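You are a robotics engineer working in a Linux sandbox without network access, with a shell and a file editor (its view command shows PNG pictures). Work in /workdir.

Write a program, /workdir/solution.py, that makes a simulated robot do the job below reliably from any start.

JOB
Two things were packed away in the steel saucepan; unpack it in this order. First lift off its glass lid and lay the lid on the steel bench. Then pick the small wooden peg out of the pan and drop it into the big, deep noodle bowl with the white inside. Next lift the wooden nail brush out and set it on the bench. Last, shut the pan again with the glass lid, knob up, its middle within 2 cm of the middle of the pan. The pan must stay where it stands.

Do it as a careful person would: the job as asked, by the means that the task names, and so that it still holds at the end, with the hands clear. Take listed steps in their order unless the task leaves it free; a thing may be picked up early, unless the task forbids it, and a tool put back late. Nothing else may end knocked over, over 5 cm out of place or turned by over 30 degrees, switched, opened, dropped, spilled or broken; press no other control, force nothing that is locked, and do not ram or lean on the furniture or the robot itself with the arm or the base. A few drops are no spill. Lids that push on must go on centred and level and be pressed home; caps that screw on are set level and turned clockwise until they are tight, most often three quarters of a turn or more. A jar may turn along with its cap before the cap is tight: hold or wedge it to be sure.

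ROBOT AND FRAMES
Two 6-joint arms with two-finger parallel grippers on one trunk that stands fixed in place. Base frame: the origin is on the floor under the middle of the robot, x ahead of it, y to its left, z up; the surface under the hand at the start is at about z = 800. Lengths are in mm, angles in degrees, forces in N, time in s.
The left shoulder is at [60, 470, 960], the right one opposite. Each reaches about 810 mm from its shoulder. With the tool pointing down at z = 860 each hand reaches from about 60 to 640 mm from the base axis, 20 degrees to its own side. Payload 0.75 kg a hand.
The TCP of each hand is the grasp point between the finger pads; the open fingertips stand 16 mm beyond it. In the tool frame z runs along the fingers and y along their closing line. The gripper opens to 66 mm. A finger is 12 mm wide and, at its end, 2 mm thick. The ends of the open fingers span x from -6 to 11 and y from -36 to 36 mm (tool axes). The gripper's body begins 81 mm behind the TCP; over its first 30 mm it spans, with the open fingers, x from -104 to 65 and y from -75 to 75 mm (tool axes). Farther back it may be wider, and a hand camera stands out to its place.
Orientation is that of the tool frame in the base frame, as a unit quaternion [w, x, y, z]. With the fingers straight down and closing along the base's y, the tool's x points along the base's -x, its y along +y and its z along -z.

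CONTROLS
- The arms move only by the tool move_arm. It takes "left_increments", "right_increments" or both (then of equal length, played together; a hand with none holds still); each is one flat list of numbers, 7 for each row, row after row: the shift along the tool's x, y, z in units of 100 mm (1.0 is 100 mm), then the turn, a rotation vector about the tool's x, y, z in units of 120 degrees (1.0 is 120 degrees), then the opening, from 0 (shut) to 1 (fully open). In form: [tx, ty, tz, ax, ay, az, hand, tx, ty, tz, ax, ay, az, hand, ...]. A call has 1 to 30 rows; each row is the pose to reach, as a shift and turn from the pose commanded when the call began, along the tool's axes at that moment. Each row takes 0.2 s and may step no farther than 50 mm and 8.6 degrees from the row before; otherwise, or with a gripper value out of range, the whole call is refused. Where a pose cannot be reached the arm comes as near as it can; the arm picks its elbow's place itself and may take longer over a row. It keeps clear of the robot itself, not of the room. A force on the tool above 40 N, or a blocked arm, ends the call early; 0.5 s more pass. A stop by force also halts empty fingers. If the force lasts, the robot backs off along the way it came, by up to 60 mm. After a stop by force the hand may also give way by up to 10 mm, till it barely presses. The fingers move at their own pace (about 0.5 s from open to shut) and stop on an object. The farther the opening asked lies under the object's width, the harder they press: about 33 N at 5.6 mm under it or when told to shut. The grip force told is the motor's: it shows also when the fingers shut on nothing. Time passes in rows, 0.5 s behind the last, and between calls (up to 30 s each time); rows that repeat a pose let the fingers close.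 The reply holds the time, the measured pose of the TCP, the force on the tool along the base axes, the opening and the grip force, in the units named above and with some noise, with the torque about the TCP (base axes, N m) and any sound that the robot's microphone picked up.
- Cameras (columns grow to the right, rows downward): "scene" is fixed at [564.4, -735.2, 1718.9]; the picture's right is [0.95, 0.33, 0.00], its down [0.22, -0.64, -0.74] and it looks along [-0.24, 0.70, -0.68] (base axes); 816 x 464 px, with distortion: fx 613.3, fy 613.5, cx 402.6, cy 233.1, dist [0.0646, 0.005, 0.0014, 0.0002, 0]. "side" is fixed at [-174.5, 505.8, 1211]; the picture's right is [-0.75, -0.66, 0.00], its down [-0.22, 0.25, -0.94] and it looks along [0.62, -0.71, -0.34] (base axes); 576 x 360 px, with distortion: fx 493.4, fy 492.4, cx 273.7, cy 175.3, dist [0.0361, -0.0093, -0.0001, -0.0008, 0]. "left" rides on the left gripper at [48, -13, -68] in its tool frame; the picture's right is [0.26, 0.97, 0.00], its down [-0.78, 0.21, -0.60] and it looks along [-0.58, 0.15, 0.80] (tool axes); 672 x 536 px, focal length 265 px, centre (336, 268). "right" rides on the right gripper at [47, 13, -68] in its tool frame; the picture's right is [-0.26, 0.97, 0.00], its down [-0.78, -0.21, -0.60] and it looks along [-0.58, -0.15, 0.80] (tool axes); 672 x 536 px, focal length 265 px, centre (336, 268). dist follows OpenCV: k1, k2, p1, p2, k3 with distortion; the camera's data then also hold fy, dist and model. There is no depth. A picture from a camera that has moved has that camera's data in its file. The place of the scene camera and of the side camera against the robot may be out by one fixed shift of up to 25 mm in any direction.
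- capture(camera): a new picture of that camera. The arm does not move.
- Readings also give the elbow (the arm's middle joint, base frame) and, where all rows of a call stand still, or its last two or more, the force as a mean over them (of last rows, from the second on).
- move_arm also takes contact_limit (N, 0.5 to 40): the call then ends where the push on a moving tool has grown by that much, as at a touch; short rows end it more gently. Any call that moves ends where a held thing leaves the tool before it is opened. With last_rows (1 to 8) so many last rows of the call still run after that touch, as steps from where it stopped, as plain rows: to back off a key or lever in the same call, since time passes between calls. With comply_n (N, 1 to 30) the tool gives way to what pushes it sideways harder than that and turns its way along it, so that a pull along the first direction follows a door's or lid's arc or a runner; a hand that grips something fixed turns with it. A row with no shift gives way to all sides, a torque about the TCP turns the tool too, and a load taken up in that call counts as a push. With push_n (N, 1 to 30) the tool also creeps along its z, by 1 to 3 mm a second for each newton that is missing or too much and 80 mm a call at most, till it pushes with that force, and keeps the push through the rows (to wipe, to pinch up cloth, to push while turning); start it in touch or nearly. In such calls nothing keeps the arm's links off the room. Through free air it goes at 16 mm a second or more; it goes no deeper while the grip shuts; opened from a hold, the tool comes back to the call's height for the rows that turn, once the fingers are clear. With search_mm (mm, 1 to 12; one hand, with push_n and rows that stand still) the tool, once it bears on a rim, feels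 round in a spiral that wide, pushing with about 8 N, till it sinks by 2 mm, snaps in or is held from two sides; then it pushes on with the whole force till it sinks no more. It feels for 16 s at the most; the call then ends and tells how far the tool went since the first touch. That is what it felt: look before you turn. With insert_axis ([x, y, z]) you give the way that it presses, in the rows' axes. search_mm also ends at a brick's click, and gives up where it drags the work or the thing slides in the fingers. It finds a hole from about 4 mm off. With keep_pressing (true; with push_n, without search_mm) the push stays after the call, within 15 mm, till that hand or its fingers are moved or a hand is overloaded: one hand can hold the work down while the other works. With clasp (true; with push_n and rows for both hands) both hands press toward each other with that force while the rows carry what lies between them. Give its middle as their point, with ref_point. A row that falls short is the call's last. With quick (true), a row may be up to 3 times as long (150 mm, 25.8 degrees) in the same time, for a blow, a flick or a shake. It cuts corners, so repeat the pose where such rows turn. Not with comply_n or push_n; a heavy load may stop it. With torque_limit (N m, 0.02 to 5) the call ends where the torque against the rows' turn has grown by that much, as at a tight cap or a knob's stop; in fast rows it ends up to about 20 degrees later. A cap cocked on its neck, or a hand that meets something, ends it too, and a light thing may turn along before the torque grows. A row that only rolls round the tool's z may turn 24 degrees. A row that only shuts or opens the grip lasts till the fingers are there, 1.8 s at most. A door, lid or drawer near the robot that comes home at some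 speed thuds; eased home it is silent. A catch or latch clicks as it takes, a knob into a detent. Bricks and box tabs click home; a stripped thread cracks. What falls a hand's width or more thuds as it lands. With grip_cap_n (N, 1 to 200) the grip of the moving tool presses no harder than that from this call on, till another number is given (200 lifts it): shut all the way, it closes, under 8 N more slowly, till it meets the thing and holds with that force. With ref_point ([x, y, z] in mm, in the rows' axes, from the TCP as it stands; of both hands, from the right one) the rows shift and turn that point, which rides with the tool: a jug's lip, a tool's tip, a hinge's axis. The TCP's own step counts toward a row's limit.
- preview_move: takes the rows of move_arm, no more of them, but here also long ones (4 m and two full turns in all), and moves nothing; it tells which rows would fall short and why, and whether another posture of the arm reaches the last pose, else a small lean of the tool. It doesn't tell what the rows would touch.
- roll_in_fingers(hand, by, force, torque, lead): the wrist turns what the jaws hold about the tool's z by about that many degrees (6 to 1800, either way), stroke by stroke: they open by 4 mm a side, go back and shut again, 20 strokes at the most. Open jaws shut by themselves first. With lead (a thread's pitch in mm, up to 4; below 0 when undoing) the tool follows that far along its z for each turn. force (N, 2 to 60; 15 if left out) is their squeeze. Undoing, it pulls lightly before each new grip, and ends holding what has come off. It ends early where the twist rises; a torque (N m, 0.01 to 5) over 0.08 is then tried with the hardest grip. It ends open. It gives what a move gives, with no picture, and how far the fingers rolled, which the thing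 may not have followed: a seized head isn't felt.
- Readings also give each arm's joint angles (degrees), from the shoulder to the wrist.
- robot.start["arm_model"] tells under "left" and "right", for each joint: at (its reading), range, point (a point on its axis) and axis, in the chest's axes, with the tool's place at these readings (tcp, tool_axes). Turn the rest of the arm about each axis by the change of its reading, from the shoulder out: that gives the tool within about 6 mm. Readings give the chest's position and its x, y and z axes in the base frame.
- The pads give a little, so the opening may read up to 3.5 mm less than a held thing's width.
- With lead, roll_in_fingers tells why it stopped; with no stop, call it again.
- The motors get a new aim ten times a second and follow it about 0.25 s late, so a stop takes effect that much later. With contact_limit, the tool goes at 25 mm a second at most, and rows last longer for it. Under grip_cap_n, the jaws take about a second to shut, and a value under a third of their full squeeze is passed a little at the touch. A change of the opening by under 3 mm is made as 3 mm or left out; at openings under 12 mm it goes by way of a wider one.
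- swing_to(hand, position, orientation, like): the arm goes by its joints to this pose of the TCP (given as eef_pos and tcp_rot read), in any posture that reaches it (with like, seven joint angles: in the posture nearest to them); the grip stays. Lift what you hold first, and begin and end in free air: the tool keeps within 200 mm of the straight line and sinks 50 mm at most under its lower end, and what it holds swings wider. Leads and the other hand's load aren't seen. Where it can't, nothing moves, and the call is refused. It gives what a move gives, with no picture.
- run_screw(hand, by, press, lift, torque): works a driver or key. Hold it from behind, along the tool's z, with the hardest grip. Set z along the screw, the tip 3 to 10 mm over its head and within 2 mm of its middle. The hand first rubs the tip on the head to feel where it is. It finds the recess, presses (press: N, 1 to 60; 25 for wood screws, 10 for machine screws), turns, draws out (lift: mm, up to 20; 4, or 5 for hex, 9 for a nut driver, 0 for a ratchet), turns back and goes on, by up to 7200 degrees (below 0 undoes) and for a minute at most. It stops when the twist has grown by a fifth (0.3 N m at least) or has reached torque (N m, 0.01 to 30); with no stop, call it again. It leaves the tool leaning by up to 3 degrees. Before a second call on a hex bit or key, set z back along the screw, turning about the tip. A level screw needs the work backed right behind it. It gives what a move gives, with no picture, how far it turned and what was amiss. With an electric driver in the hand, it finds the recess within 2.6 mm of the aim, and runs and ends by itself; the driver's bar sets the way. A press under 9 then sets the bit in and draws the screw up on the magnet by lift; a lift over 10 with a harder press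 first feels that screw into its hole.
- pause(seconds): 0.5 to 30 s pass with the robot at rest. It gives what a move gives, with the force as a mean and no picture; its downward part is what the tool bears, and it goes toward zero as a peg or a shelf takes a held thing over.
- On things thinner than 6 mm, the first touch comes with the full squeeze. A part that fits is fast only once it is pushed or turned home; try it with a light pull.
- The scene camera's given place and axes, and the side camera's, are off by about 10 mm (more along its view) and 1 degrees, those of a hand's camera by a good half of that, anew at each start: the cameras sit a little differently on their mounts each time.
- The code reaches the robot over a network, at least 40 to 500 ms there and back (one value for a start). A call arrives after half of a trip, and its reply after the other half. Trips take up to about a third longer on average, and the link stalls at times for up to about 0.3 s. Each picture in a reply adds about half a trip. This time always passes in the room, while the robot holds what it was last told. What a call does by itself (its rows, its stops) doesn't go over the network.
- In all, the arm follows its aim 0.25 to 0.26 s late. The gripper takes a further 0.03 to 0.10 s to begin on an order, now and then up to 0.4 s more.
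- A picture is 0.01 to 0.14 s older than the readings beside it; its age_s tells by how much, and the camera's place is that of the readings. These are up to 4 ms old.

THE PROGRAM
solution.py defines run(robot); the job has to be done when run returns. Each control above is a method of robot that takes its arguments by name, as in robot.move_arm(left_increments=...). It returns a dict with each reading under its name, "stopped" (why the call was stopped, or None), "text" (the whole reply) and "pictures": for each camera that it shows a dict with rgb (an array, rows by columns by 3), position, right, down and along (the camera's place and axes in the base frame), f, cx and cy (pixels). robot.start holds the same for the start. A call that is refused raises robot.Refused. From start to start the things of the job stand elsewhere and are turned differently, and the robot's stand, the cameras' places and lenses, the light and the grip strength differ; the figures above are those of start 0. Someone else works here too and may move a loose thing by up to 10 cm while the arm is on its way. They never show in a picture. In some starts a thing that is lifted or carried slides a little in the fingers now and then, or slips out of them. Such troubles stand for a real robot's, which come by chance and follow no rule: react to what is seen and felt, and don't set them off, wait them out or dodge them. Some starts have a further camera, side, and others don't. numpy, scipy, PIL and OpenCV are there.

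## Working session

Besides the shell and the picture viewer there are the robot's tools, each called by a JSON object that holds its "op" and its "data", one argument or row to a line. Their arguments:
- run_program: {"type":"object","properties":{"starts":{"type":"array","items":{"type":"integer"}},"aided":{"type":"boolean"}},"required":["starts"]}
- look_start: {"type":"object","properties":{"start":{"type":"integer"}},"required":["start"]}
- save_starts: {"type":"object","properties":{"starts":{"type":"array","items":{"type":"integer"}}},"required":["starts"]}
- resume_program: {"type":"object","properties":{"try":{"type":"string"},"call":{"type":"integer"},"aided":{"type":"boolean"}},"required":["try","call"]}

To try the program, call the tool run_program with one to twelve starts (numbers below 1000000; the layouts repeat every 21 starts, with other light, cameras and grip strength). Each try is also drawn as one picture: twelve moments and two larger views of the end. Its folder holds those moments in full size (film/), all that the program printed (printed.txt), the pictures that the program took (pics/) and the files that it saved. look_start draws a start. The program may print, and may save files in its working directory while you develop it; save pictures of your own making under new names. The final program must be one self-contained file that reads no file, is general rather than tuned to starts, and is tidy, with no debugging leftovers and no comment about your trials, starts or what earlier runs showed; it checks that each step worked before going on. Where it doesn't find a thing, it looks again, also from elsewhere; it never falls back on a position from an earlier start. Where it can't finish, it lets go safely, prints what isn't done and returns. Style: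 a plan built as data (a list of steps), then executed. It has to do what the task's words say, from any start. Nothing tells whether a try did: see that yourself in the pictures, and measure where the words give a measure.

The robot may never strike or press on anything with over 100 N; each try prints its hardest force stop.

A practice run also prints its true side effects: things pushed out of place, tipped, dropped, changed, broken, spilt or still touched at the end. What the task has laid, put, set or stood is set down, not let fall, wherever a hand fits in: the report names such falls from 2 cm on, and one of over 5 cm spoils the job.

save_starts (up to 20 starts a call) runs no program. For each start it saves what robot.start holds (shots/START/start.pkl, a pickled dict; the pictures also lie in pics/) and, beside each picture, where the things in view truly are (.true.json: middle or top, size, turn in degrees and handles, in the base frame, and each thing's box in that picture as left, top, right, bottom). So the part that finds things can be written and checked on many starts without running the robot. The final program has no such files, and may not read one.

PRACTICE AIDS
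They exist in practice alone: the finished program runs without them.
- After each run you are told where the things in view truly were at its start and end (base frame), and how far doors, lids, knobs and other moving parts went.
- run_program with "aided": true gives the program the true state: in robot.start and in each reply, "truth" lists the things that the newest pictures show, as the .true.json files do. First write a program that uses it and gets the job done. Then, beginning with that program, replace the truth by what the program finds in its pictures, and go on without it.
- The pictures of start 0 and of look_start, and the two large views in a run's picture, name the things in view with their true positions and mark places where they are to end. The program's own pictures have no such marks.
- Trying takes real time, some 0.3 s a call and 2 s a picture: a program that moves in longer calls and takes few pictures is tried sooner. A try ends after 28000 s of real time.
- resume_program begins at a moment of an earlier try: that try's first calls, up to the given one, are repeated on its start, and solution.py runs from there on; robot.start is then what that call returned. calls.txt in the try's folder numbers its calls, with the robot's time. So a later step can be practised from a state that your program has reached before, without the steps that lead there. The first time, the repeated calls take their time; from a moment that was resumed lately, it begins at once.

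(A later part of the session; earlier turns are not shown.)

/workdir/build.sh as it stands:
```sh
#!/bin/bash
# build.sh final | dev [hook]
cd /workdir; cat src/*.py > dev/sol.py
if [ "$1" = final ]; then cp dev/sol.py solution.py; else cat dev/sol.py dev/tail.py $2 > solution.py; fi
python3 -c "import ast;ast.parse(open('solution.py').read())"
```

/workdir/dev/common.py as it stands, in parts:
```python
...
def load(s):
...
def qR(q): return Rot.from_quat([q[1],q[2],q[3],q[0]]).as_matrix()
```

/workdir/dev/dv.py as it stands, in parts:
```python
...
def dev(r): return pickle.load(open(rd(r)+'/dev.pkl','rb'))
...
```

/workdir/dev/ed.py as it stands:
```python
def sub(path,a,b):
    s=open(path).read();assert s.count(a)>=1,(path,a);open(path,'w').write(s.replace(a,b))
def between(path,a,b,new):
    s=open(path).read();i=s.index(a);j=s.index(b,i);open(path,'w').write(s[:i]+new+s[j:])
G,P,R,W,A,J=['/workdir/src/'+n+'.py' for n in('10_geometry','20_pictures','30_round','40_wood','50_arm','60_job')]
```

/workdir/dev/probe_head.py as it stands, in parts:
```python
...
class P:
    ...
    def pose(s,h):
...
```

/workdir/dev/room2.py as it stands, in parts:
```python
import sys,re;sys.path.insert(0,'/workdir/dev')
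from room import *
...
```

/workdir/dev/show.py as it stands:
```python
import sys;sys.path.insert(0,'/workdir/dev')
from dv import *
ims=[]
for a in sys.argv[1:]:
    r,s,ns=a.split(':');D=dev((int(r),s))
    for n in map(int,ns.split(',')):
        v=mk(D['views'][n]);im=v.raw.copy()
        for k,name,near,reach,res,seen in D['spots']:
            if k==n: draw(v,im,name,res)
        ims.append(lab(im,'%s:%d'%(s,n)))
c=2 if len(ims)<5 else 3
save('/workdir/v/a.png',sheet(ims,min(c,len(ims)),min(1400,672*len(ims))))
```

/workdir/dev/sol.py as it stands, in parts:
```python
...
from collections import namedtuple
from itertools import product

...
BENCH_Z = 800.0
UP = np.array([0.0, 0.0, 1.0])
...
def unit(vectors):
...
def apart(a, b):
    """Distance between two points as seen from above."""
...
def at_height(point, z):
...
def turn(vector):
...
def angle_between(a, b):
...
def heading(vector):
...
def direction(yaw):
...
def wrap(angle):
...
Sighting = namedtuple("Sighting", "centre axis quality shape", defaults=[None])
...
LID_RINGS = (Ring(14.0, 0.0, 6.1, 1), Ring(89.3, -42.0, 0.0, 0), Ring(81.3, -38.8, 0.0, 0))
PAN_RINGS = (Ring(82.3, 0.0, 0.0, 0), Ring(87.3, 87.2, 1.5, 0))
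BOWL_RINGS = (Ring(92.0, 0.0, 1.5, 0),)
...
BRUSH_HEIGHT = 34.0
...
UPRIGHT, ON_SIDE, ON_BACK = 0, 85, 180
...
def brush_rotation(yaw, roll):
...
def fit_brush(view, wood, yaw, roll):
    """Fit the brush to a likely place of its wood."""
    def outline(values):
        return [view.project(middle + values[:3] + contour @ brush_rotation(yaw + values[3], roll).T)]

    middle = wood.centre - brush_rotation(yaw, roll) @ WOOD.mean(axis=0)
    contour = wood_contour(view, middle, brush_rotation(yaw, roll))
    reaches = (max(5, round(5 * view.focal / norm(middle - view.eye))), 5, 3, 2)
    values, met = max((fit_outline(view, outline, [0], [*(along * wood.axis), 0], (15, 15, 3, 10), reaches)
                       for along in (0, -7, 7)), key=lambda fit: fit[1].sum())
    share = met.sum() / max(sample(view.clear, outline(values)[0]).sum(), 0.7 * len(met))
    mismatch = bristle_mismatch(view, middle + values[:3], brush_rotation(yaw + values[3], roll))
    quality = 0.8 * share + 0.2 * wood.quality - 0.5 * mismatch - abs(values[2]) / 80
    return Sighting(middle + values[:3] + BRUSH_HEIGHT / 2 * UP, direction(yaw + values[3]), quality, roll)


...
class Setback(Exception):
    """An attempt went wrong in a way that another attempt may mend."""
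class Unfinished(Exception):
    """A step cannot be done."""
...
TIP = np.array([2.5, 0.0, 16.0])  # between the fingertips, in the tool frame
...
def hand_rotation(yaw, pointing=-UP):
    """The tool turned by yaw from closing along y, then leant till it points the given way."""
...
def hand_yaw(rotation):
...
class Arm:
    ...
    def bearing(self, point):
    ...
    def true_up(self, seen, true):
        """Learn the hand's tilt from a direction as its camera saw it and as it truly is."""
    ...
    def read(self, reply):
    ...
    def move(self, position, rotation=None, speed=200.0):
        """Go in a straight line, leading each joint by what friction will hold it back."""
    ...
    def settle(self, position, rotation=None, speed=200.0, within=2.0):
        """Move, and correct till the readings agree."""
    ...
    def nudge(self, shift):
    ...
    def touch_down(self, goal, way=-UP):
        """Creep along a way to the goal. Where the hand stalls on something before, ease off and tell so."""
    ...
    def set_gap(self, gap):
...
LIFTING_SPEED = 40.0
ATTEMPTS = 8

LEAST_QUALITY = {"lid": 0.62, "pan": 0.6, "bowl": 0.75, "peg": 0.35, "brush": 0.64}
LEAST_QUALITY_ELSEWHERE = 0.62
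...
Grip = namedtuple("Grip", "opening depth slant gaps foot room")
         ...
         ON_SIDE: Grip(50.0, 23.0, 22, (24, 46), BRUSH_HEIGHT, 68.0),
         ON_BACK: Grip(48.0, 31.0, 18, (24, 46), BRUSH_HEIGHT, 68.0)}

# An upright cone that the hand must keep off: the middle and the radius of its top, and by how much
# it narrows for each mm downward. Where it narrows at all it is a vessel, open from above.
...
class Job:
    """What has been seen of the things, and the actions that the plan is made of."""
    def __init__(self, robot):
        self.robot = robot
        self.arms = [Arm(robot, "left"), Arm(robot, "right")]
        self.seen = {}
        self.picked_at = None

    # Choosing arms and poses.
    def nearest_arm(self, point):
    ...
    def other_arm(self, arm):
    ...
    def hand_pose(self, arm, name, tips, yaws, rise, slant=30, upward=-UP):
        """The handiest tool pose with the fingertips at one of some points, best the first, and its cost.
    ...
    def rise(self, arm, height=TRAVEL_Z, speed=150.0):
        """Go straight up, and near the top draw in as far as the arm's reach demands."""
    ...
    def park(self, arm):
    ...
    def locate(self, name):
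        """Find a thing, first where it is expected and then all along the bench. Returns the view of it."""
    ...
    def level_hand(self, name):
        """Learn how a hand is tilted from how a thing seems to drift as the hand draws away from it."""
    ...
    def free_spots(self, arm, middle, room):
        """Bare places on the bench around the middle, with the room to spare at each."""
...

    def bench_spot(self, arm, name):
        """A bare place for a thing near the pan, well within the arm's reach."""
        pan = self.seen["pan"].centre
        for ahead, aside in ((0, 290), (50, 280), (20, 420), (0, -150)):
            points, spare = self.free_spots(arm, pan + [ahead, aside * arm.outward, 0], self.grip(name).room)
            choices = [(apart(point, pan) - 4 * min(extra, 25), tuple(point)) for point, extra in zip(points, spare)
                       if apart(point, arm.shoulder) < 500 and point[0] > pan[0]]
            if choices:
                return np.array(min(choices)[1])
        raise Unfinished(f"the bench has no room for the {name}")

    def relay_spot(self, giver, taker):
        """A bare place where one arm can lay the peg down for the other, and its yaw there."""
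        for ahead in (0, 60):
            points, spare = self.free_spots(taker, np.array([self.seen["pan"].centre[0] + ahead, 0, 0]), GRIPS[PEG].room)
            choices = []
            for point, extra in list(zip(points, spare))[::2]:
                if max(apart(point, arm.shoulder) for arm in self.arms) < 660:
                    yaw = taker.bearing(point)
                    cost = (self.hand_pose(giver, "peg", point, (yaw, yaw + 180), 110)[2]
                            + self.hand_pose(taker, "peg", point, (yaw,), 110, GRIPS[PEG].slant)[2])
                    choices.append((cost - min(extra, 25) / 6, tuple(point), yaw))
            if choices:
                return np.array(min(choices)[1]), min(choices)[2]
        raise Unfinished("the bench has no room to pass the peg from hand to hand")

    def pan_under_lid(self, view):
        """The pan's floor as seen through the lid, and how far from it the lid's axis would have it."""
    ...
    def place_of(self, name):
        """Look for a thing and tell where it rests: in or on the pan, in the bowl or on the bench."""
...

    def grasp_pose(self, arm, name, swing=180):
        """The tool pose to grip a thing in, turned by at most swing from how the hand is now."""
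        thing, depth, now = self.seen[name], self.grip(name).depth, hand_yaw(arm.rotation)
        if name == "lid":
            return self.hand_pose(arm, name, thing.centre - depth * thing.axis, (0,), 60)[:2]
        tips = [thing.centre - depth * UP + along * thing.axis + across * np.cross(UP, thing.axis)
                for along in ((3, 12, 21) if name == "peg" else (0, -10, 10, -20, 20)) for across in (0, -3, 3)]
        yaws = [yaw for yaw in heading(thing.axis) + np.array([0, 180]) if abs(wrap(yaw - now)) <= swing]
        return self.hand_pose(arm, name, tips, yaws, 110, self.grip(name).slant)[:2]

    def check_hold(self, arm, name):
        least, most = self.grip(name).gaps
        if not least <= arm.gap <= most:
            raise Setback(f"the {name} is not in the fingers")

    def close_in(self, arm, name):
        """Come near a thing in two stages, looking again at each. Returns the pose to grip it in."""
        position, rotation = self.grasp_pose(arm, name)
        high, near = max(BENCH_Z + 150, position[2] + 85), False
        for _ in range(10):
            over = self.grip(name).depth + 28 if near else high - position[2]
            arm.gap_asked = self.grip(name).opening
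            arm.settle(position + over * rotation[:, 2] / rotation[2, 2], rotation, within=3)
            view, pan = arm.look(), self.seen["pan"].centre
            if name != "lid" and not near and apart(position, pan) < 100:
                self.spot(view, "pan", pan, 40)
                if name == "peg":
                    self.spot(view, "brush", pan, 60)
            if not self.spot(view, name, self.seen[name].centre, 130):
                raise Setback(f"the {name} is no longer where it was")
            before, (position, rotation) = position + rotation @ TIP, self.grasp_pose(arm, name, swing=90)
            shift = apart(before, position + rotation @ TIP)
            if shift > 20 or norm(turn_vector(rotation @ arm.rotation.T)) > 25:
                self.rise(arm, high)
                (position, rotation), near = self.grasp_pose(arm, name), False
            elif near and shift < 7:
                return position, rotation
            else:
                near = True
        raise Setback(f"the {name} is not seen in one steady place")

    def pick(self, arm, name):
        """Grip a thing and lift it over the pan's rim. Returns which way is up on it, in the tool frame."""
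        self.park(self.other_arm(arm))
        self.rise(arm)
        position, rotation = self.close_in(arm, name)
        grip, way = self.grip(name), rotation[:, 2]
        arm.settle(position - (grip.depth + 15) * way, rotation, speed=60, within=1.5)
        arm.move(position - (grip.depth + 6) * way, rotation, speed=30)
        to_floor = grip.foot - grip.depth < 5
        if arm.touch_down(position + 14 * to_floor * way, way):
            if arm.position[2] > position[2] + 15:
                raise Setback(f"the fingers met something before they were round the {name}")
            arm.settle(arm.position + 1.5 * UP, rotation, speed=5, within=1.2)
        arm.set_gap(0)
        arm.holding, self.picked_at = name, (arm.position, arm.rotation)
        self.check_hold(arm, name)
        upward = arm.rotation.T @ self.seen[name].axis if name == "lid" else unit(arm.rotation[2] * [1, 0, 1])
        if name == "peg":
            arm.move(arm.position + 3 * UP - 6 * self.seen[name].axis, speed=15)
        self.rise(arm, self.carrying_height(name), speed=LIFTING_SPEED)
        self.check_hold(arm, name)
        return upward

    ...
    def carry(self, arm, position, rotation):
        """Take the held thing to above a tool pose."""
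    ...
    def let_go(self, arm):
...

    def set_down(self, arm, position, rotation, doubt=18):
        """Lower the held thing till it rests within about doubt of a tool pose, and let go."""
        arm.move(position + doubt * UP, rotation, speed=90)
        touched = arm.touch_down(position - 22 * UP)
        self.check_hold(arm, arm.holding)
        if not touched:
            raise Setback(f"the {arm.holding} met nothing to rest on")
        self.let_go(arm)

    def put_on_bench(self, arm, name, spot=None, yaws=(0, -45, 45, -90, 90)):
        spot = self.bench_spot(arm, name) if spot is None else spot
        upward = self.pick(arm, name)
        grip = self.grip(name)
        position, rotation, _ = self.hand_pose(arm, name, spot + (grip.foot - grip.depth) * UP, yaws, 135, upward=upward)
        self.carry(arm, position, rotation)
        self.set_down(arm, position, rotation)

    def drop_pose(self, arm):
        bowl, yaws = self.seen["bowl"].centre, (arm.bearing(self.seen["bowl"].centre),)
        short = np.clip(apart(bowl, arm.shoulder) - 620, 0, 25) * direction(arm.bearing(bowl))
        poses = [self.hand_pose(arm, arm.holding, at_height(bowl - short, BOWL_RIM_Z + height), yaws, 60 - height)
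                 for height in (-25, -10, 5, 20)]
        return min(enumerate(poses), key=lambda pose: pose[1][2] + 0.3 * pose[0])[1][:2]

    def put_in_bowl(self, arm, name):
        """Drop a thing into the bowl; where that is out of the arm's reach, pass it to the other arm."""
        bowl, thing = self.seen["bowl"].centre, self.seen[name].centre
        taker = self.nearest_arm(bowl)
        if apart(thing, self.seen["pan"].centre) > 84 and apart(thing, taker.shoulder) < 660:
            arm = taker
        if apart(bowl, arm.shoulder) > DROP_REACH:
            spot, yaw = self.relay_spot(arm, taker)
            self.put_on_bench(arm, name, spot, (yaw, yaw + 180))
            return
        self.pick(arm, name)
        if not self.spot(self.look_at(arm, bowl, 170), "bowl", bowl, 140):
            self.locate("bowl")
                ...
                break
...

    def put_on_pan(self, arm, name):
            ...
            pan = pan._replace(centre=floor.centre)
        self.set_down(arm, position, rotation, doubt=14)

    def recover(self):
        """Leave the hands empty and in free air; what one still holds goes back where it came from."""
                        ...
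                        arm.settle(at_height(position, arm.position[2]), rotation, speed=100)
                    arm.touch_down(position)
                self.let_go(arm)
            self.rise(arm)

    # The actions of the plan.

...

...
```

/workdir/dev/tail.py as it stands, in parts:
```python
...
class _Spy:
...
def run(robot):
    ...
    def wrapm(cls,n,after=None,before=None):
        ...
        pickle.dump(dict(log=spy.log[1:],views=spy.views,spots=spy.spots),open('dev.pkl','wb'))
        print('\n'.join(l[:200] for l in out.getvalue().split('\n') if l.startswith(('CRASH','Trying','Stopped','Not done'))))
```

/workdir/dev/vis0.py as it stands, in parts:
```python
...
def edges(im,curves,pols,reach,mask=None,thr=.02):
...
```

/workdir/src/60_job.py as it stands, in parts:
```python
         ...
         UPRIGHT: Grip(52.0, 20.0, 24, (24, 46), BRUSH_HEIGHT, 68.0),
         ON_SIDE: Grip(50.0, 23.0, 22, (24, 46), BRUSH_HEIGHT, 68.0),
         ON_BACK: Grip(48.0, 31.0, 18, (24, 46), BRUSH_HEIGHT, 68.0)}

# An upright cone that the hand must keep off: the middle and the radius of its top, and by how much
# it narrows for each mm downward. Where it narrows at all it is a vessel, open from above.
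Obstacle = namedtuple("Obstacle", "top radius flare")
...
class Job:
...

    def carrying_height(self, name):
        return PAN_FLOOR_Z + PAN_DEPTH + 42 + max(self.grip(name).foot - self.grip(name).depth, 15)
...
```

View /workdir/v/a.png

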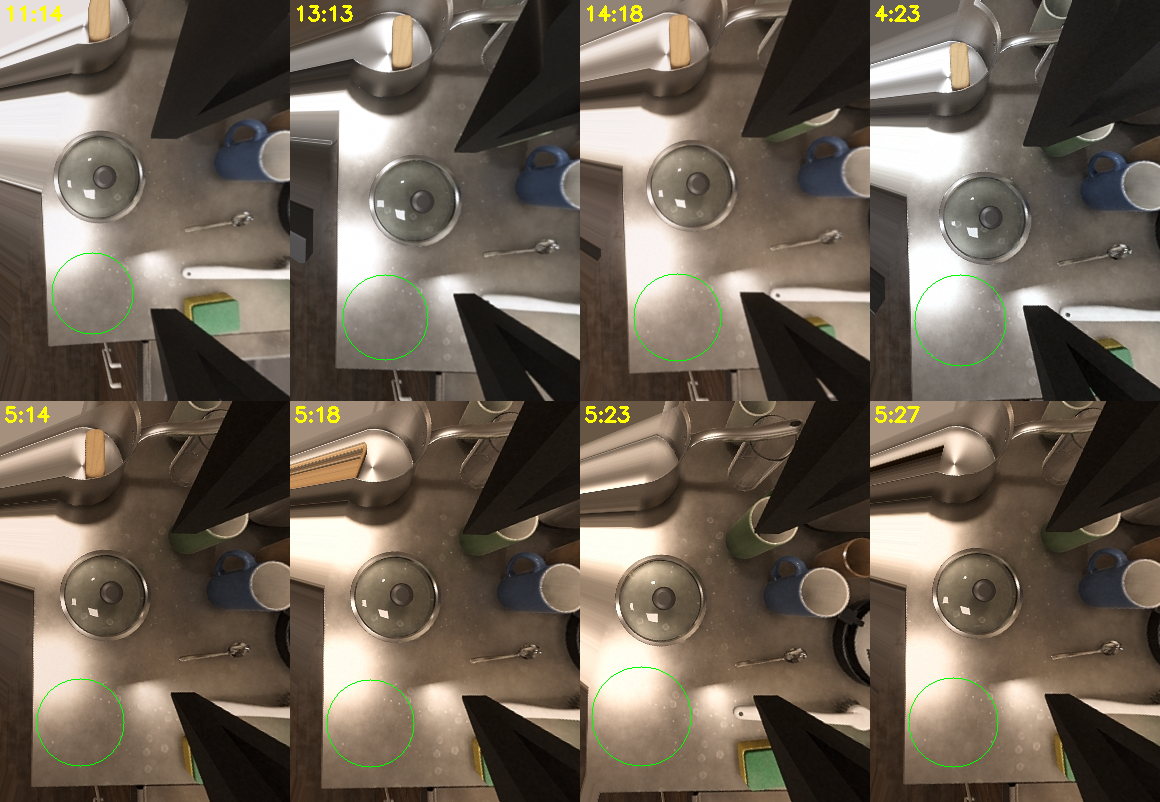

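```bash
cd /workdir && rm -rf src_v2 && cp -r src src_v2 && cat > /tmp/e.py <<'E'
import sys;sys.path.insert(0,'/workdir/dev')
from ed import *
sub(J,'''ATTEMPTS = 8
''','''ATTEMPTS = 9
MOST_ROLLS = 6
''')
sub(J,'"brush": 0.64}','"brush": 0.56}')
sub(J,'''         ON_BACK: Grip(48.0, 31.0, 18, (24, 46), BRUSH_HEIGHT, 68.0)}
''','''         ON_BACK: Grip(48.0, 31.0, 18, (24, 46), BRUSH_HEIGHT, 68.0)}
ROLLING_GRIP = Grip(62.0, 31.0, 24, (28, 50), BRUSH_HEIGHT, 68.0)
''')
sub(J,'''        self.picked_at = None
''','''        self.spots = {}
        self.picked_at = None
        self.rolls = 0
''')
between(J,'    def bench_spot(','    def relay_spot(','''    def bench_spot(self, arm, name):
        """A bare place for a thing near the pan, well within the arm's reach."""
        if name in self.spots and apart(self.spots[name], self.seen[name].centre) < 130:
            return self.spots[name]
        pan = self.seen["pan"].centre
        middles = [pan + [ahead, aside * arm.outward, 0] for ahead, aside in ((0, 290), (30, 490), (50, 280), (0, -150))]
        for middle in sorted(middles, key=lambda middle: apart(middle, self.seen["lid"].centre) < 110):
            points, spare = self.free_spots(arm, middle, self.grip(name).room)
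            choices = [(apart(point, pan) - 4 * min(extra, 130 - self.grip(name).room), tuple(point))
                       for point, extra in zip(points, spare) if apart(point, arm.shoulder) < 500 and point[0] > pan[0]]
            if choices:
                self.spots[name] = np.array(min(choices)[1])
                return self.spots[name]
        raise Unfinished(f"the bench has no room for the {name}")

''')
between(J,'    def grasp_pose(','    def check_hold(','''    def rolling_way(self, arm):
        """The direction in which the arm has room to lay its hand over at the brush's spot."""
        return direction(arm.bearing(self.spots["brush"]) + 55 * arm.outward)

    def rolling_pose(self, arm):
        """The slanted tool pose that grips the fallen brush by two opposite edges."""
        brush, way = self.seen["brush"], self.rolling_way(arm)
        side = np.cross(UP, brush.axis)
        if brush.shape == ON_BACK:
            side *= np.sign(side @ way)
        if brush.shape == UPRIGHT or angle_between(side, way) > 25 or apart(brush.centre, self.spots["brush"]) > 40:
            raise Setback("the brush does not lie ready to be rolled")
        rotation = hand_rotation(heading(side) - 90 * arm.outward, turn(ROLLING_GRIP.slant * np.cross(side, UP)) @ -UP)
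        return at_height(brush.centre + 2 * side, BENCH_Z + 14) - rotation @ TIP, rotation

    def grasp_pose(self, arm, name, rolling, swing=180):
        """The tool pose to grip a thing in, turned by at most swing from how the hand is now."""
        thing, depth, now = self.seen[name], self.grip(name).depth, hand_yaw(arm.rotation)
        if rolling:
            return self.rolling_pose(arm)
        if name == "lid":
            return self.hand_pose(arm, name, thing.centre - depth * thing.axis, (0,), 60)[:2]
        tips = [thing.centre - depth * UP + along * thing.axis + across * np.cross(UP, thing.axis)
                for along in ((3, 12, 21) if name == "peg" else (0, -10, 10, -20, 20)) for across in (0, -3, 3)]
        yaws = [yaw for yaw in heading(thing.axis) + np.array([0, 180]) if abs(wrap(yaw - now)) <= swing]
        return self.hand_pose(arm, name, tips, yaws, 110, self.grip(name).slant)[:2]

''')
sub(J,'def close_in(self, arm, name):','def close_in(self, arm, name, rolling):')
sub(J,'self.grasp_pose(arm, name)','self.grasp_pose(arm, name, rolling)')
sub(J,'self.grasp_pose(arm, name, swing=90)','self.grasp_pose(arm, name, rolling, swing=90)')
between(J,'    def pick(','        arm.settle(position - (grip.depth + 15)','''    def grasp(self, arm, name, rolling=False):
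        self.park(self.other_arm(arm))
        self.rise(arm)
        position, rotation = self.close_in(arm, name, rolling)
        grip, way = ROLLING_GRIP if rolling else self.grip(name), rotation[:, 2]
        arm.gap_asked = grip.opening
''')
sub(J,'''        self.check_hold(arm, name)
        upward = arm''','''        self.check_hold(arm, name)

    def pick(self, arm, name):
        """Grip a thing and lift it over the pan's rim. Returns which way is up on it, in the tool frame."""
        self.grasp(arm, name)
        upward = arm''')
between(J,'    def put_on_bench(','    def drop_pose(','''    def put_on_bench(self, arm, name, spot=None, yaws=(0, -45, 45, -90, 90)):
        spot = self.bench_spot(arm, name) if spot is None else spot
        upward = self.pick(arm, name)
        thing, grip = self.seen[name], self.grip(name)
        if thing.shape in (ON_SIDE, ON_BACK):
            yaw = hand_yaw(arm.rotation) + heading(self.rolling_way(arm)) - heading(np.cross(UP, thing.axis))
            yaws = (yaw,) if thing.shape == ON_SIDE else (yaw, yaw + 180)
        position, rotation, _ = self.hand_pose(arm, name, spot + (grip.foot - grip.depth) * UP, yaws, 135, upward=upward)
        self.carry(arm, position, rotation)
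        self.set_down(arm, position, rotation)

    def roll_brush(self, arm):
        """Give the fallen brush a quarter turn, and slide the lower finger out from under it."""
        self.grasp(arm, "brush", rolling=True)
        way = direction(heading(arm.rotation[:, 2]))
        rotation = turn(76 * np.cross(UP, way)) @ arm.rotation
        position = arm.position + (arm.rotation - rotation) @ TIP + 4 * UP
        arm.move(arm.position + 14 * UP, speed=LIFTING_SPEED)
        self.lower(arm, position, rotation, doubt=12)
        arm.holding, arm.gap_asked = None, arm.gap
        while arm.gap_asked < ROLLING_GRIP.opening - 6:
            arm.gap_asked += 6
            arm.nudge(2.5 * UP + 2 * way)
        arm.move(arm.position + 25 * way + 4 * UP, speed=30)
        self.rise(arm)

''')
between(J,'    def set_down(','    def put_on_bench(','''    def lower(self, arm, position, rotation, doubt):
        """Lower the held thing till it rests, within about doubt of a tool pose."""
        arm.move(position + doubt * UP, rotation, speed=90)
        touched = arm.touch_down(position - 22 * UP)
        self.check_hold(arm, arm.holding)
        if not touched:
            raise Setback(f"the {arm.holding} met nothing to rest on")

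''')
sub(J,'''        self.set_down(arm, position, rotation)
''','''        self.lower(arm, position, rotation, doubt=18)
        self.let_go(arm)
''')
sub(J,'''        self.set_down(arm, position, rotation, doubt=14)
''','''        self.lower(arm, position, rotation, doubt=14)
        self.let_go(arm)
''')
sub(J,'''        taker = self.nearest_arm(bowl)
''','''        if apart(thing, bowl) < 70:
            return
        taker = self.nearest_arm(bowl)
''')
sub(J,'arm.touch_down(position)\n','arm.touch_down(position - 12 * UP)\n')
s=open(J).read();i=s.index('    # The actions of the plan.')
open(J,'w').write(s[:i]+'''    # The actions of the plan. Each tells whether it is seen to have worked.

    def find_pan(self):
        self.level_hand("lid")
        self.seen["pan"], _ = self.pan_under_lid(self.locate("lid"))
        return True

    def find_bowl(self):
        self.level_hand("bowl")
        return self.find("bowl")

    def find(self, name):
        return self.locate(name) is not None

    def bring(self, name, goal):
        put = {"bench": self.put_on_bench, "bowl": self.put_in_bowl, "pan": self.put_on_pan}[goal]
        self.locate(name)
        put(self.nearest_arm(self.seen[name].centre), name)
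        return self.place_of(name) == goal

    def stand_brush(self):
        """Set the brush on the bench and, where it has fallen over, roll it back onto its bristles."""
        on_bench = self.bring("brush", "bench")
        while on_bench and self.seen["brush"].shape != UPRIGHT:
            if self.rolls == MOST_ROLLS:
                print("The nail brush lies on the bench, but not on its bristles")
                break
            self.rolls += 1
            self.roll_brush(self.nearest_arm(self.seen["brush"].centre))
            on_bench = self.place_of("brush") == "bench"
        return on_bench

    def withdraw(self):
        for arm in self.arms:
            self.park(arm)
        return True

    def carry_out(self, step):
        """Try a step again and again till it has worked. Tells whether it did."""
        for _ in range(ATTEMPTS):
            try:
                self.recover()
                if step.action(self, *step.arguments):
                    print(f"Done: {step.words}")
                    return True
            except (Setback, self.robot.Refused) as setback:
                print(f"Trying again: {setback}")
            except Unfinished as trouble:
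                print(f"Stopped: {trouble}")
                break
        return False


Step = namedtuple("Step", "words action arguments")

PLAN = [
    Step("find the pan", Job.find_pan, ()),
    Step("find the bowl", Job.find_bowl, ()),
    Step("lay the lid on the bench", Job.bring, ("lid", "bench")),
    Step("see how the nail brush lies in the pan", Job.find, ("brush",)),
    Step("drop the peg into the bowl", Job.bring, ("peg", "bowl")),
    Step("set the nail brush on the bench", Job.stand_brush, ()),
    Step("shut the pan with the lid", Job.bring, ("lid", "pan")),
]
LAST_STEP = Step("take the hands clear", Job.withdraw, ())


def run(robot):
    job = Job(robot)
    left = list(dropwhile(job.carry_out, PLAN))
    if not job.carry_out(LAST_STEP):
        left.append(LAST_STEP)
    if left:
        print("Not done: " + "; ".join(step.words for step in left))
''')
sub(G,'from itertools import product','from itertools import dropwhile, product')
sub('/workdir/dev/tail.py',"'Stopped','Not done'","'Stopped','Not done','The '")
E
python3 /tmp/e.py && cat > dev/h_roll.py <<'E'

def _hook(spy,wrapm):
    def exp(job):
        arm=job.arms[0];arm.tilt=np.array([1.2,1.1,0]);arm.true_up(UP,UP)
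        job.seen['pan']=Sighting(np.array([329,150,809.]),unit(np.array([-.058,0,1])),1,PAN_RINGS)
        job.seen['bowl']=Sighting(np.array([350,-212,885.]),UP,1,BOWL_RINGS)
        job.seen['lid']=Sighting(np.array([364,424,853.]),UP,1,LID_RINGS)
        job.seen['brush']=Sighting(np.array([326,265,834.]),direction(0),1,UPRIGHT)
        return True
    wrapm(Job,'place_of',lambda r,j,n:print('Stopped T',r,j.seen[n].shape if n=='brush' else '',{k:spy.T['nail brush'].get(k) for k in('centre','yaw','tilt')}))
    PLAN[:5]=[Step('x',exp,())]
E
./build.sh dev dev/h_roll.py
```

```text
(no output)
```

{"op": "resume_program", "data": {
  "try": "011_start9",
  "call": 180,
  "aided": true
}}

```text
start 9: the program ran to its end; ended at 840 s after 366 calls; force stops 0; side effects: nail brush tipped; picture: runs/014_start9/film.png
truly, at the start (base frame, mm): saucepan lid middle [323.0, 150.0, 920.0], turned 0.0 degrees; steel bench top [420.0, -50.0, 800.0], turned -90.0 degrees; bag peg middle [300.0, 154.0, 813.0], turned -90.0 degrees; noodle bowl middle [350.0, -212.0, 842.0], turned 92.0 degrees; nail brush middle [351.0, 150.0, 828.0], turned -90.0 degrees; saucepan middle [409.0, 150.0, 858.0], turned 0.0 degrees; bag peg's sprung half middle [305.0, 146.0, 813.0], turned to -0.0 degrees (shut 0.0, open 15.0); mug middle [550.0, 275.0, 847.0], turned -70.0 degrees; tumbler middle [550.0, 150.0, 846.0], turned -90.0 degrees; teapot lid middle [570.0, -58.0, 903.0], turned 80.0 degrees; handleless tea cup middle [535.0, 65.0, 839.0], turned -90.0 degrees; teapot middle [570.0, -60.0, 847.0], turned 80.0 degrees; toaster cancel button middle [650.0, 220.0, 838.0], slid to -0.0 (shut 0.0, open 2.0); mug middle [610.0, 390.0, 847.0], turned -120.0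 degrees; toaster browning dial middle [647.0, 160.0, 838.0], turned to 100.0 degrees (shut 0.0, open 250.0); toaster lever middle [756.0, 190.0, 926.0], slid to -0.0 (shut 0.0, open 76.0)
truly, at the end (base frame, mm): saucepan lid middle [321.0, 148.0, 920.0], turned 2.0 degrees; steel bench top [420.0, -50.0, 800.0], turned -90.0 degrees; bag peg middle [355.0, -212.0, 819.0], turned 131.0 degrees; noodle bowl middle [350.0, -212.0, 842.0], turned 92.0 degrees; nail brush middle [375.0, 624.0, 818.0], turned -13.0 degrees; saucepan middle [409.0, 150.0, 858.0], turned 0.0 degrees; slice of bread middle [379.0, -580.0, 813.0]; bread plate middle [380.0, -580.0, 808.0], turned -90.0 degrees; bag peg's sprung half middle [346.0, -209.0, 818.0], turned to -0.0 degrees (shut 0.0, open 15.0); mug middle [550.0, 275.0, 847.0], turned -70.0 degrees; mug middle [610.0, 390.0, 847.0], turned -120.0 degrees
truly, parts that move: bag peg's sprung half turns from 0 (shut) to 15 (open) degrees: -0 at the start, -0 to -0 on the way, -0 at the end; toaster cancel button slides from 0 (shut) to 2 (open) mm: -0 at the start, -0 to -0 on the way, -0 at the end; toaster browning dial turns from 0 (shut) to 250 (open) degrees: 100 at the start, 100 to 100 on the way, 100 at the end; toaster lever slides from 0 (shut) to 76 (open) mm: -0 at the start, -0 to -0 on the way, -0 at the end; kettle switch turns from 0 (shut) to 14 (open) degrees: 0 at the start, 0 to 0 on the way, 0 at the end; soap dispenser pump slides from 0 (shut) to 13 (open) mm: -0 at the start, -0 to -0 on the way, -0 at the end
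Stopped T bench 85 {'centre': [380.0, 638.0, 818.0], 'yaw': -12.0, 'tilt': 90}
Stopped T bench 85 {'centre': [374.0, 626.0, 817.0], 'yaw': -13.0, 'tilt': 77}
Trying again: the brush is no longer where it was
Stopped T bench 85 {'centre': [380.0, 640.0, 818.0], 'yaw': -11.0, 'tilt': 90}
Stopped T bench 85 {'centre': [373.0, 632.0, 818.0], 'yaw': -11.0, 'tilt': 90}
Stopped T bench 85 {'centre': [369.0, 622.0, 817.0], 'yaw': -12.0, 'tilt': 77}
Trying again: the brush is no longer where it was
Stopped T bench 85 {'centre': [379.0, 639.0, 818.0], 'yaw': -12.0, 'tilt': 90}
Stopped T bench 85 {'centre': [375.0, 624.0, 818.0], 'yaw': -13.0, 'tilt': 90}
The nail brush lies on the bench, but not on its bristles
Stopped T pan  {'centre': [375.0, 624.0, 818.0], 'yaw': -13.0, 'tilt': 90}
```

```bash
cd /workdir && cat > dev/tr.py <<'E'
import sys;sys.path.insert(0,'/workdir/dev')
from dv import *
D=pickle.load(open('/workdir/runs/'+sys.argv[1]+'/dev.pkl','rb'));st={};T={}
nm=sys.argv[4] if len(sys.argv)>4 else 'nail brush'
for i,(n,k,r) in enumerate(D['log']):
    st={**st,**r}
    for t in r.get('truth') or []: T[t['name']]=t
    if int(sys.argv[2])<=i+1<=int(sys.argv[3]):
        s='right' if 'right_increments' in k or k.get('camera')=='right' else 'left'
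        R=qR(st[s+'_tcp_rot']);t=T.get(nm,{})
        print(i+1,n[:3],(st[s+'_eef_pos']+R@TIP).round(1),'sl%.0f'%np.degrees(np.arcsin(R[2,1])),'g',st[s+'_finger_gap'],'Fz%.0f'%st[s+'_ft_force'][2],np.array(t.get('centre',0)).astype(int),t.get('yaw'),t.get('tilt'))
E
cat src/*.py > dev/sol.py; python3 dev/tr.py 014_start9 34 75
```

```text
34 mov [380.5 639.7 811.3] sl-0 g 33.2 Fz10 [380 638 819] -12.0 91
35 mov [380.5 639.9 809.8] sl-0 g 33.2 Fz11 [379 638 818] -12.0 91
36 mov [380.8 640.2 809.3] sl-0 g 33.2 Fz14 [380 638 818] -12.0 90
37 mov [380.8 640.1 809.4] sl-0 g 33.2 Fz0 [380 638 818] -12.0 90
38 mov [380.7 640.3 809.6] sl-0 g 50.2 Fz-2 [380 638 818] -12.0 90
39 mov [380.5 640.  970.4] sl-0 g 50.2 Fz-10 [380 638 818] -12.0 90
40 mov [379.4 639.3 989.8] sl-0 g 66.0 Fz-6 [380 638 818] -12.0 90
41 cap [379.4 639.3 989.8] sl-0 g 66.0 Fz-6 [380 638 818] -12.0 90
42 mov [374.6 586.  934.7] sl24 g 50.0 Fz7 [380 638 818] -12.0 90
43 cap [374.6 586.  934.7] sl24 g 50.0 Fz7 [380 638 818] -12.0 90
44 mov [375.4 613.5 865.3] sl24 g 50.0 Fz6 [380 638 818] -12.0 90
45 cap [375.4 613.5 865.3] sl24 g 50.0 Fz6 [380 638 818] -12.0 90
46 mov [374.7 622.1 857. ] sl23 g 62.0 Fz6 [380 638 818] -12.0 90
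47 mov [374.4 625.2 847.3] sl24 g 62.0 Fz8 [380 638 818] -12.0 90
48 mov [374.5 624.8 843.6] sl24 g 62.0 Fz6 [380 638 818] -12.0 90
49 mov [374.4 626.1 841.1] sl24 g 62.0 Fz5 [380 638 818] -12.0 90
50 mov [374.4 628.4 839.5] sl24 g 62.0 Fz5 [380 638 818] -12.0 90
51 mov [374.4 628.8 836.4] sl24 g 62.0 Fz5 [380 638 818] -12.0 90
52 mov [374.  630.4 832.8] sl24 g 62.0 Fz4 [380 638 818] -12.0 90
53 mov [374.1 631.8 831.1] sl24 g 62.0 Fz4 [380 638 818] -12.0 90
54 mov [375.1 632.6 829.2] sl24 g 62.0 Fz4 [380 638 818] -12.0 90
55 mov [376.2 633.7 827. ] sl24 g 62.0 Fz4 [380 638 818] -12.0 90
56 mov [377.2 635.3 825. ] sl24 g 62.0 Fz4 [380 638 818] -12.0 90
57 mov [377.6 635.8 823.4] sl24 g 62.0 Fz5 [380 638 818] -12.0 90
58 mov [378.2 637.4 821.1] sl24 g 62.0 Fz5 [380 638 818] -12.0 90
59 mov [378.6 639.  819.3] sl24 g 62.0 Fz6 [380 638 818] -12.0 90
60 mov [379.5 640.  817.8] sl24 g 62.0 Fz5 [380 638 818] -12.0 90
61 mov [379.5 640.1 815.5] sl24 g 62.0 Fz6 [380 638 818] -12.0 90
62 mov [378.6 640.6 813.2] sl24 g 62.0 Fz7 [380 638 818] -12.0 90
63 mov [378.6 640.9 812. ] sl24 g 62.0 Fz12 [380 638 818] -12.0 90
64 mov [378.9 641.  811.8] sl24 g 61.9 Fz18 [380 638 818] -12.0 90
65 mov [379.1 640.7 812. ] sl24 g 61.7 Fz4 [380 638 818] -12.0 90
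66 mov [380.2 640.8 813.8] sl24 g 62.0 Fz-5 [380 638 818] -12.0 90
67 mov [378.3 639.8 812.1] sl23 g 61.6 Fz-3 [380 638 818] -12.0 90
68 mov [378.1 640.8 813.3] sl24 g 62.0 Fz-6 [380 638 818] -12.0 90
69 mov [379.4 641.9 816.1] sl24 g 38.0 Fz0 [381 640 819] -12.0 96
70 mov [377.5 640.7 825.6] sl23 g 33.5 Fz-10 [380 642 825] -12.0 111
71 mov [382.3 642.4 835. ] sl-52 g 33.5 Fz3 [378 637 832] -10.0 35
72 mov [381.8 642.5 833.5] sl-52 g 33.5 Fz4 [378 637 831] -10.0 35
73 mov [382.  643.2 832.1] sl-52 g 33.5 Fz4 [378 638 830] -10.0 35
74 mov [382.  643.7 829.9] sl-52 g 33.5 Fz5 [378 638 827] -10.0 35
75 mov [380.9 642.4 827.8] sl-52 g 33.5 Fz5 [377 637 825] -10.0 35
```

```bash
cd /workdir && python3 dev/tr.py 014_start9 76 92; grep -n "spot" runs/014_start9/trace.txt | cut -c1-150 | head -24; python3 dev/show.py 14:9:6,7,8,9,10,11
```

```text
76 mov [380.5 642.1 826.8] sl-52 g 33.4 Fz6 [376 637 824] -11.0 36
77 mov [380.7 641.6 825.9] sl-52 g 33.4 Fz9 [377 636 823] -12.0 36
78 mov [380.7 641.  824.9] sl-52 g 33.3 Fz9 [376 636 822] -13.0 37
79 mov [380.7 641.  824.5] sl-52 g 33.3 Fz13 [376 636 822] -13.0 37
80 mov [380.7 640.9 824.7] sl-52 g 33.3 Fz1 [376 636 822] -13.0 37
81 mov [380.5 640.9 825.8] sl-52 g 39.3 Fz-0 [376 633 822] -13.0 44
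82 mov [379.6 642.4 826.1] sl-52 g 45.4 Fz-2 [375 631 822] -13.0 50
83 mov [380.7 644.4 829.6] sl-52 g 51.4 Fz-2 [374 626 817] -13.0 77
84 mov [380.9 646.  831.9] sl-53 g 57.4 Fz-1 [374 626 817] -13.0 77
85 mov [383.3 670.  835.3] sl-53 g 57.4 Fz4 [374 626 817] -13.0 77
86 mov [382.6 671.1 973.6] sl-53 g 57.4 Fz-9 [374 626 817] -13.0 77
87 mov [373.8 638.8 989.9] sl-0 g 66.0 Fz4 [374 626 817] -13.0 77
88 cap [373.8 638.8 989.9] sl-0 g 66.0 Fz4 [374 626 817] -13.0 77
89 mov [368.1 576.7 936. ] sl24 g 50.0 Fz7 [374 626 817] -13.0 77
90 cap [368.1 576.7 936. ] sl24 g 50.0 Fz7 [374 626 817] -13.0 77
91 mov [368.  603.1 866.3] sl24 g 50.0 Fz8 [374 626 817] -13.0 77
92 cap [368.  603.1 866.3] sl24 g 50.0 Fz8 [374 626 817] -13.0 77
4:  311s v0 spot brush eye [ 286.  253. 1065.] [324.4 262.5 832.5] [ 1.   -0.07  0.  ] q0.77 SIDE err [-1.6 -2.5 -2.5]
6:  v1 bench_spot [379. 640. 800.]
9:  321s v2 spot brush eye [ 297.  345. 1013.] [330.2 262.6 836.1] [ 1.   -0.05  0.  ] q0.70 SIDE err [ 4.2 -2.4  1.1]
11:  324s v3 spot brush eye [279. 309. 937.] [329.3 264.2 835.6] [ 1.   -0.04  0.  ] q0.62 SIDE err [ 3.3 -0.8  0.6]
44:  373s v4 spot brush eye [ 339.  628. 1068.] [381.5 637.1 834.5] [ 0.99 -0.14  0.  ] q0.83 SIDE err [ 1.5 -0.9 -0.5]
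48:  377s v5 spot brush eye [ 329.  549. 1002.] [376.3 636.  830.8] [ 0.99 -0.13  0.  ] q0.81 SIDE err [-3.7 -2.  -4.2]
50:  380s v6 spot brush eye [330. 577. 932.] [376.6 638.  831.8] [ 0.99 -0.12  0.  ] q0.82 SIDE err [-3.4  0.  -3.2]
93:  439s v7 spot brush eye [ 333.  627. 1068.] [376.4 628.1 834.2] [ 0.99 -0.16  0.  ] q0.90 SIDE err [2.4 2.1 0.2]
97:  443s v8 spot brush eye [ 321.  540. 1002.] [370.9 624.9 832.7] [ 0.99 -0.16  0.  ] q0.59 SIDE err [-3.1 -1.1 -1.3]
99:  446s v9 spot brush eye [321. 568. 933.] NONE true [374. 626. 834.]
103:  451s v10 spot brush eye [ 328.  613. 1067.] [375.9 628.7 833.7] [ 0.99 -0.13  0.  ] q0.68 SIDE err [ 1.9  2.7 -0.3]
104:  v10 bench_spot [379. 640. 800.]
106:  454s v11 spot brush eye [ 335.  623. 1013.] [375.4 628.8 833.9] [ 0.99 -0.14  0.  ] q0.79 SIDE err [ 1.4  2.8 -0.1]
108:  457s v12 spot brush eye [334. 623. 940.] [376.6 629.7 833.2] [ 0.99 -0.14  0.  ] q0.73 SIDE err [ 2.6  3.7 -0.8]
142:  504s v13 spot brush eye [ 340.  630. 1063.] [381.4 639.  834.8] [ 0.99 -0.12  0.  ] q0.86 SIDE err [ 1.4 -1.  -0.2]
146:  508s v14 spot brush eye [ 329.  552. 1004.] [376.7 637.8 830.9] [ 0.99 -0.12  0.  ] q0.84 SIDE err [-3.3 -2.2 -4.1]
149:  512s v15 spot brush eye [329. 580. 932.] [376.9 639.5 832.3] [ 0.99 -0.11  0.  ] q0.86 SIDE err [-3.1 -0.5 -2.7]
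191:  570s v16 spot brush eye [ 333.  627. 1067.] [374.7 630.4 834.6] [ 0.99 -0.13  0.  ] q0.87 SIDE err [ 1.7 -1.6 -0.4]
195:  573s v17 spot brush eye [ 323.  542. 1004.] [369.5 629.8 830.6] [ 0.99 -0.11  0.  ] q0.81 SIDE err [-3.5 -2.2 -4.4]
197:  576s v18 spot brush eye [323. 570. 933.] [369.8 631.8 832. ] [ 0.99 -0.11  0.  ] q0.81 SIDE err [-3.2 -0.2 -3. ]
244:  640s v19 spot brush eye [ 326.  620. 1068.] [372.2 624.4 833.3] [ 0.99 -0.14  0.  ] q0.89 SIDE err [ 3.2  2.4 -0.7]
248:  644s v20 spot brush eye [ 320.  537. 1005.] NONE true [369. 622. 834.]
252:  649s v21 spot brush eye [ 330.  612. 1067.] [371.  624.1 832.7] [ 0.99 -0.14  0.  ] q0.73 SIDE err [ 2.   2.1 -1.3]
253:  v21 bench_spot [379. 640. 800.]
```

View /workdir/v/a.png

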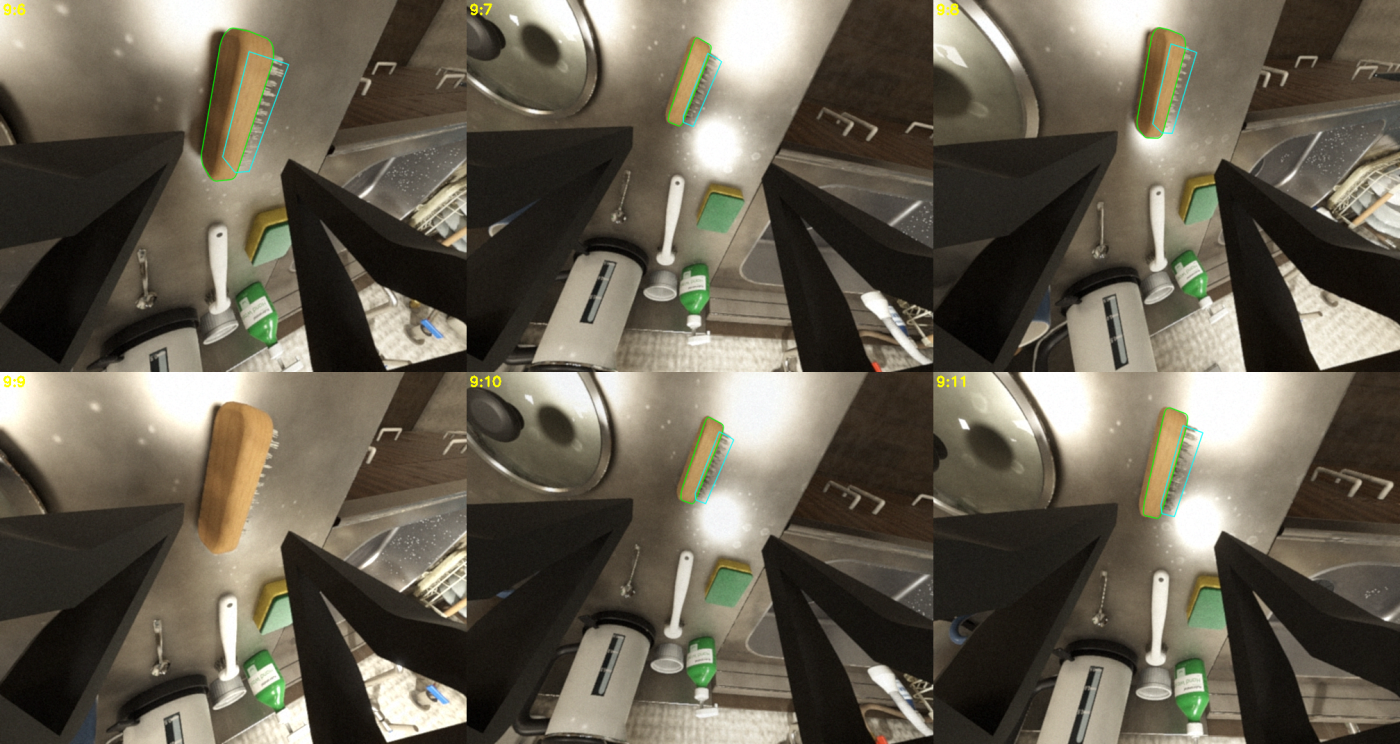

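```bash
cd /workdir && cat > /tmp/e.py <<'E'
import sys;sys.path.insert(0,'/workdir/dev')
from ed import *
old=open('/workdir/src_v2/60_job.py').read()
def part(a,b): i=old.index(a);return old[i:old.index(b,i)]
between(J,'    def rolling_way(','    def carrying_height(',part('    def grasp_pose(','    def carrying_height('))
between(J,'         ON_SIDE: Grip','\n# An upright cone','''         ON_SIDE: Grip(50.0, 18.0, 20, (24, 46), BRUSH_HEIGHT, 68.0),
         ON_BACK: Grip(44.0, 13.0, 14, (18, 46), BRUSH_HEIGHT, 68.0)}
''')
between(J,'    def put_on_bench(','    def drop_pose(','''    def put_on_bench(self, arm, name, spot=None, yaws=(0, -45, 45, -90, 90)):
        spot = self.bench_spot(arm, name) if spot is None else spot
        upward = self.pick(arm, name)
        if self.seen[name].shape in (ON_SIDE, ON_BACK):
            self.roll_onto_bench(arm, spot)
            return
        grip = self.grip(name)
        position, rotation, _ = self.hand_pose(arm, name, spot + (grip.foot - grip.depth) * UP, yaws, 135, upward=upward)
        self.carry(arm, position, rotation)
        self.lower(arm, position, rotation, doubt=18)
        self.let_go(arm)

    def roll_onto_bench(self, arm, spot):
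        """Give the fallen brush a quarter turn: set it down on an edge, and tip it over as the fingers slide off."""
        brush, way = self.seen["brush"], direction(arm.bearing(spot) + 55 * arm.outward)
        yaw = heading(way) - 90 * arm.outward
        if brush.shape == ON_SIDE:
            yaw = hand_yaw(arm.rotation) + heading(way) - heading(np.cross(UP, brush.axis))
        rotation = hand_rotation(yaw, turn(56 * np.cross(UP, way)) @ -UP)
        position = spot + 24 * UP - rotation @ TIP
        self.carry(arm, position, rotation)
        self.lower(arm, position, rotation, doubt=18)
        arm.holding, self.rolls = None, self.rolls + 1
        self.seen["brush"] = brush._replace(centre=spot + BRUSH_HEIGHT * UP)
        arm.set_gap(arm.gap + 7)
        for distance in (8, 8, 8, 16):
            arm.move(arm.position + distance * way, speed=15)
        self.rise(arm)

''')
between(J,'    def stand_brush(','    def withdraw(','''    def stand_brush(self):
        if not self.bring("brush", "bench"):
            return False
        if self.seen["brush"].shape != UPRIGHT:
            print("The nail brush is on the bench, but not on its bristles")
            return self.rolls >= MOST_ROLLS
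        return True

''')
sub(J,'MOST_ROLLS = 6','MOST_ROLLS = 5')
sub(W,"brush_rotation(yaw + values[3], roll).T)]","brush_rotation(yaw + values[3], roll + values[4]).T)]")
sub(W,"[*(along * wood.axis), 0], (15, 15, 3, 10), reaches)","[*(along * wood.axis), 0, 0], spread, reaches)")
sub(W,"    values, met = max((fit_outline","    spread = (15, 15, 3, 10, 7 if roll == ON_SIDE else 3)\n    values, met = max((fit_outline")
sub(W,"middle + values[:3], brush_rotation(yaw + values[3], roll))","middle + values[:3], brush_rotation(yaw + values[3], roll + values[4]))")
E
python3 /tmp/e.py && sed -i "s/PLAN\[:5\]=\[Step('x',exp,())\]/PLAN[:]=[Step('x',exp,()),PLAN[5]]/" dev/h_roll.py && ./build.sh dev dev/h_roll.py
```

```text
(no output)
```

{"op": "resume_program", "data": {
  "try": "011_start9",
  "call": 180,
  "aided": true
}}

```text
start 9: the program ran to its end; ended at 381 s after 42 calls; force stops 0; side effects: none; picture: runs/015_start9/film.png
truly, at the start (base frame, mm): saucepan lid middle [323.0, 150.0, 920.0], turned 0.0 degrees; steel bench top [420.0, -50.0, 800.0], turned -90.0 degrees; bag peg middle [300.0, 154.0, 813.0], turned -90.0 degrees; noodle bowl middle [350.0, -212.0, 842.0], turned 92.0 degrees; nail brush middle [351.0, 150.0, 828.0], turned -90.0 degrees; saucepan middle [409.0, 150.0, 858.0], turned 0.0 degrees; bag peg's sprung half middle [305.0, 146.0, 813.0], turned to -0.0 degrees (shut 0.0, open 15.0); mug middle [550.0, 275.0, 847.0], turned -70.0 degrees; tumbler middle [550.0, 150.0, 846.0], turned -90.0 degrees; teapot lid middle [570.0, -58.0, 903.0], turned 80.0 degrees; handleless tea cup middle [535.0, 65.0, 839.0], turned -90.0 degrees; teapot middle [570.0, -60.0, 847.0], turned 80.0 degrees; toaster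 cancel button middle [650.0, 220.0, 838.0], slid to -0.0 (shut 0.0, open 2.0); mug middle [610.0, 390.0, 847.0], turned -120.0 degrees; toaster browning dial middle [647.0, 160.0, 838.0], turned to 100.0 degrees (shut 0.0, open 250.0); toaster lever middle [756.0, 190.0, 926.0], slid to -0.0 (shut 0.0, open 76.0)
truly, at the end (base frame, mm): saucepan lid middle [364.0, 424.0, 829.0], turned 1.0 degrees; steel bench top [420.0, -50.0, 800.0], turned -90.0 degrees; bag peg middle [355.0, -212.0, 819.0], turned 131.0 degrees; noodle bowl middle [350.0, -212.0, 842.0], turned 92.0 degrees; nail brush middle [377.0, 644.0, 817.0], turned -10.0 degrees; saucepan middle [409.0, 150.0, 858.0], turned 0.0 degrees; slice of bread middle [379.0, -580.0, 813.0]; bread plate middle [380.0, -580.0, 808.0], turned -90.0 degrees; bag peg's sprung half middle [346.0, -209.0, 818.0], turned to -0.0 degrees (shut 0.0, open 15.0); mug middle [550.0, 275.0, 847.0], turned -70.0 degrees
truly, parts that move: bag peg's sprung half turns from 0 (shut) to 15 (open) degrees: -0 at the start, -0 to -0 on the way, -0 at the end; toaster cancel button slides from 0 (shut) to 2 (open) mm: -0 at the start, -0 to -0 on the way, -0 at the end; toaster browning dial turns from 0 (shut) to 250 (open) degrees: 100 at the start, 100 to 100 on the way, 100 at the end; toaster lever slides from 0 (shut) to 76 (open) mm: -0 at the start, -0 to -0 on the way, -0 at the end; kettle switch turns from 0 (shut) to 14 (open) degrees: 0 at the start, 0 to 0 on the way, 0 at the end; soap dispenser pump slides from 0 (shut) to 13 (open) mm: -0 at the start, -0 to -0 on the way, -0 at the end
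Stopped T bench 0 {'centre': [377.0, 644.0, 817.0], 'yaw': -10.0, 'tilt': 0}
```

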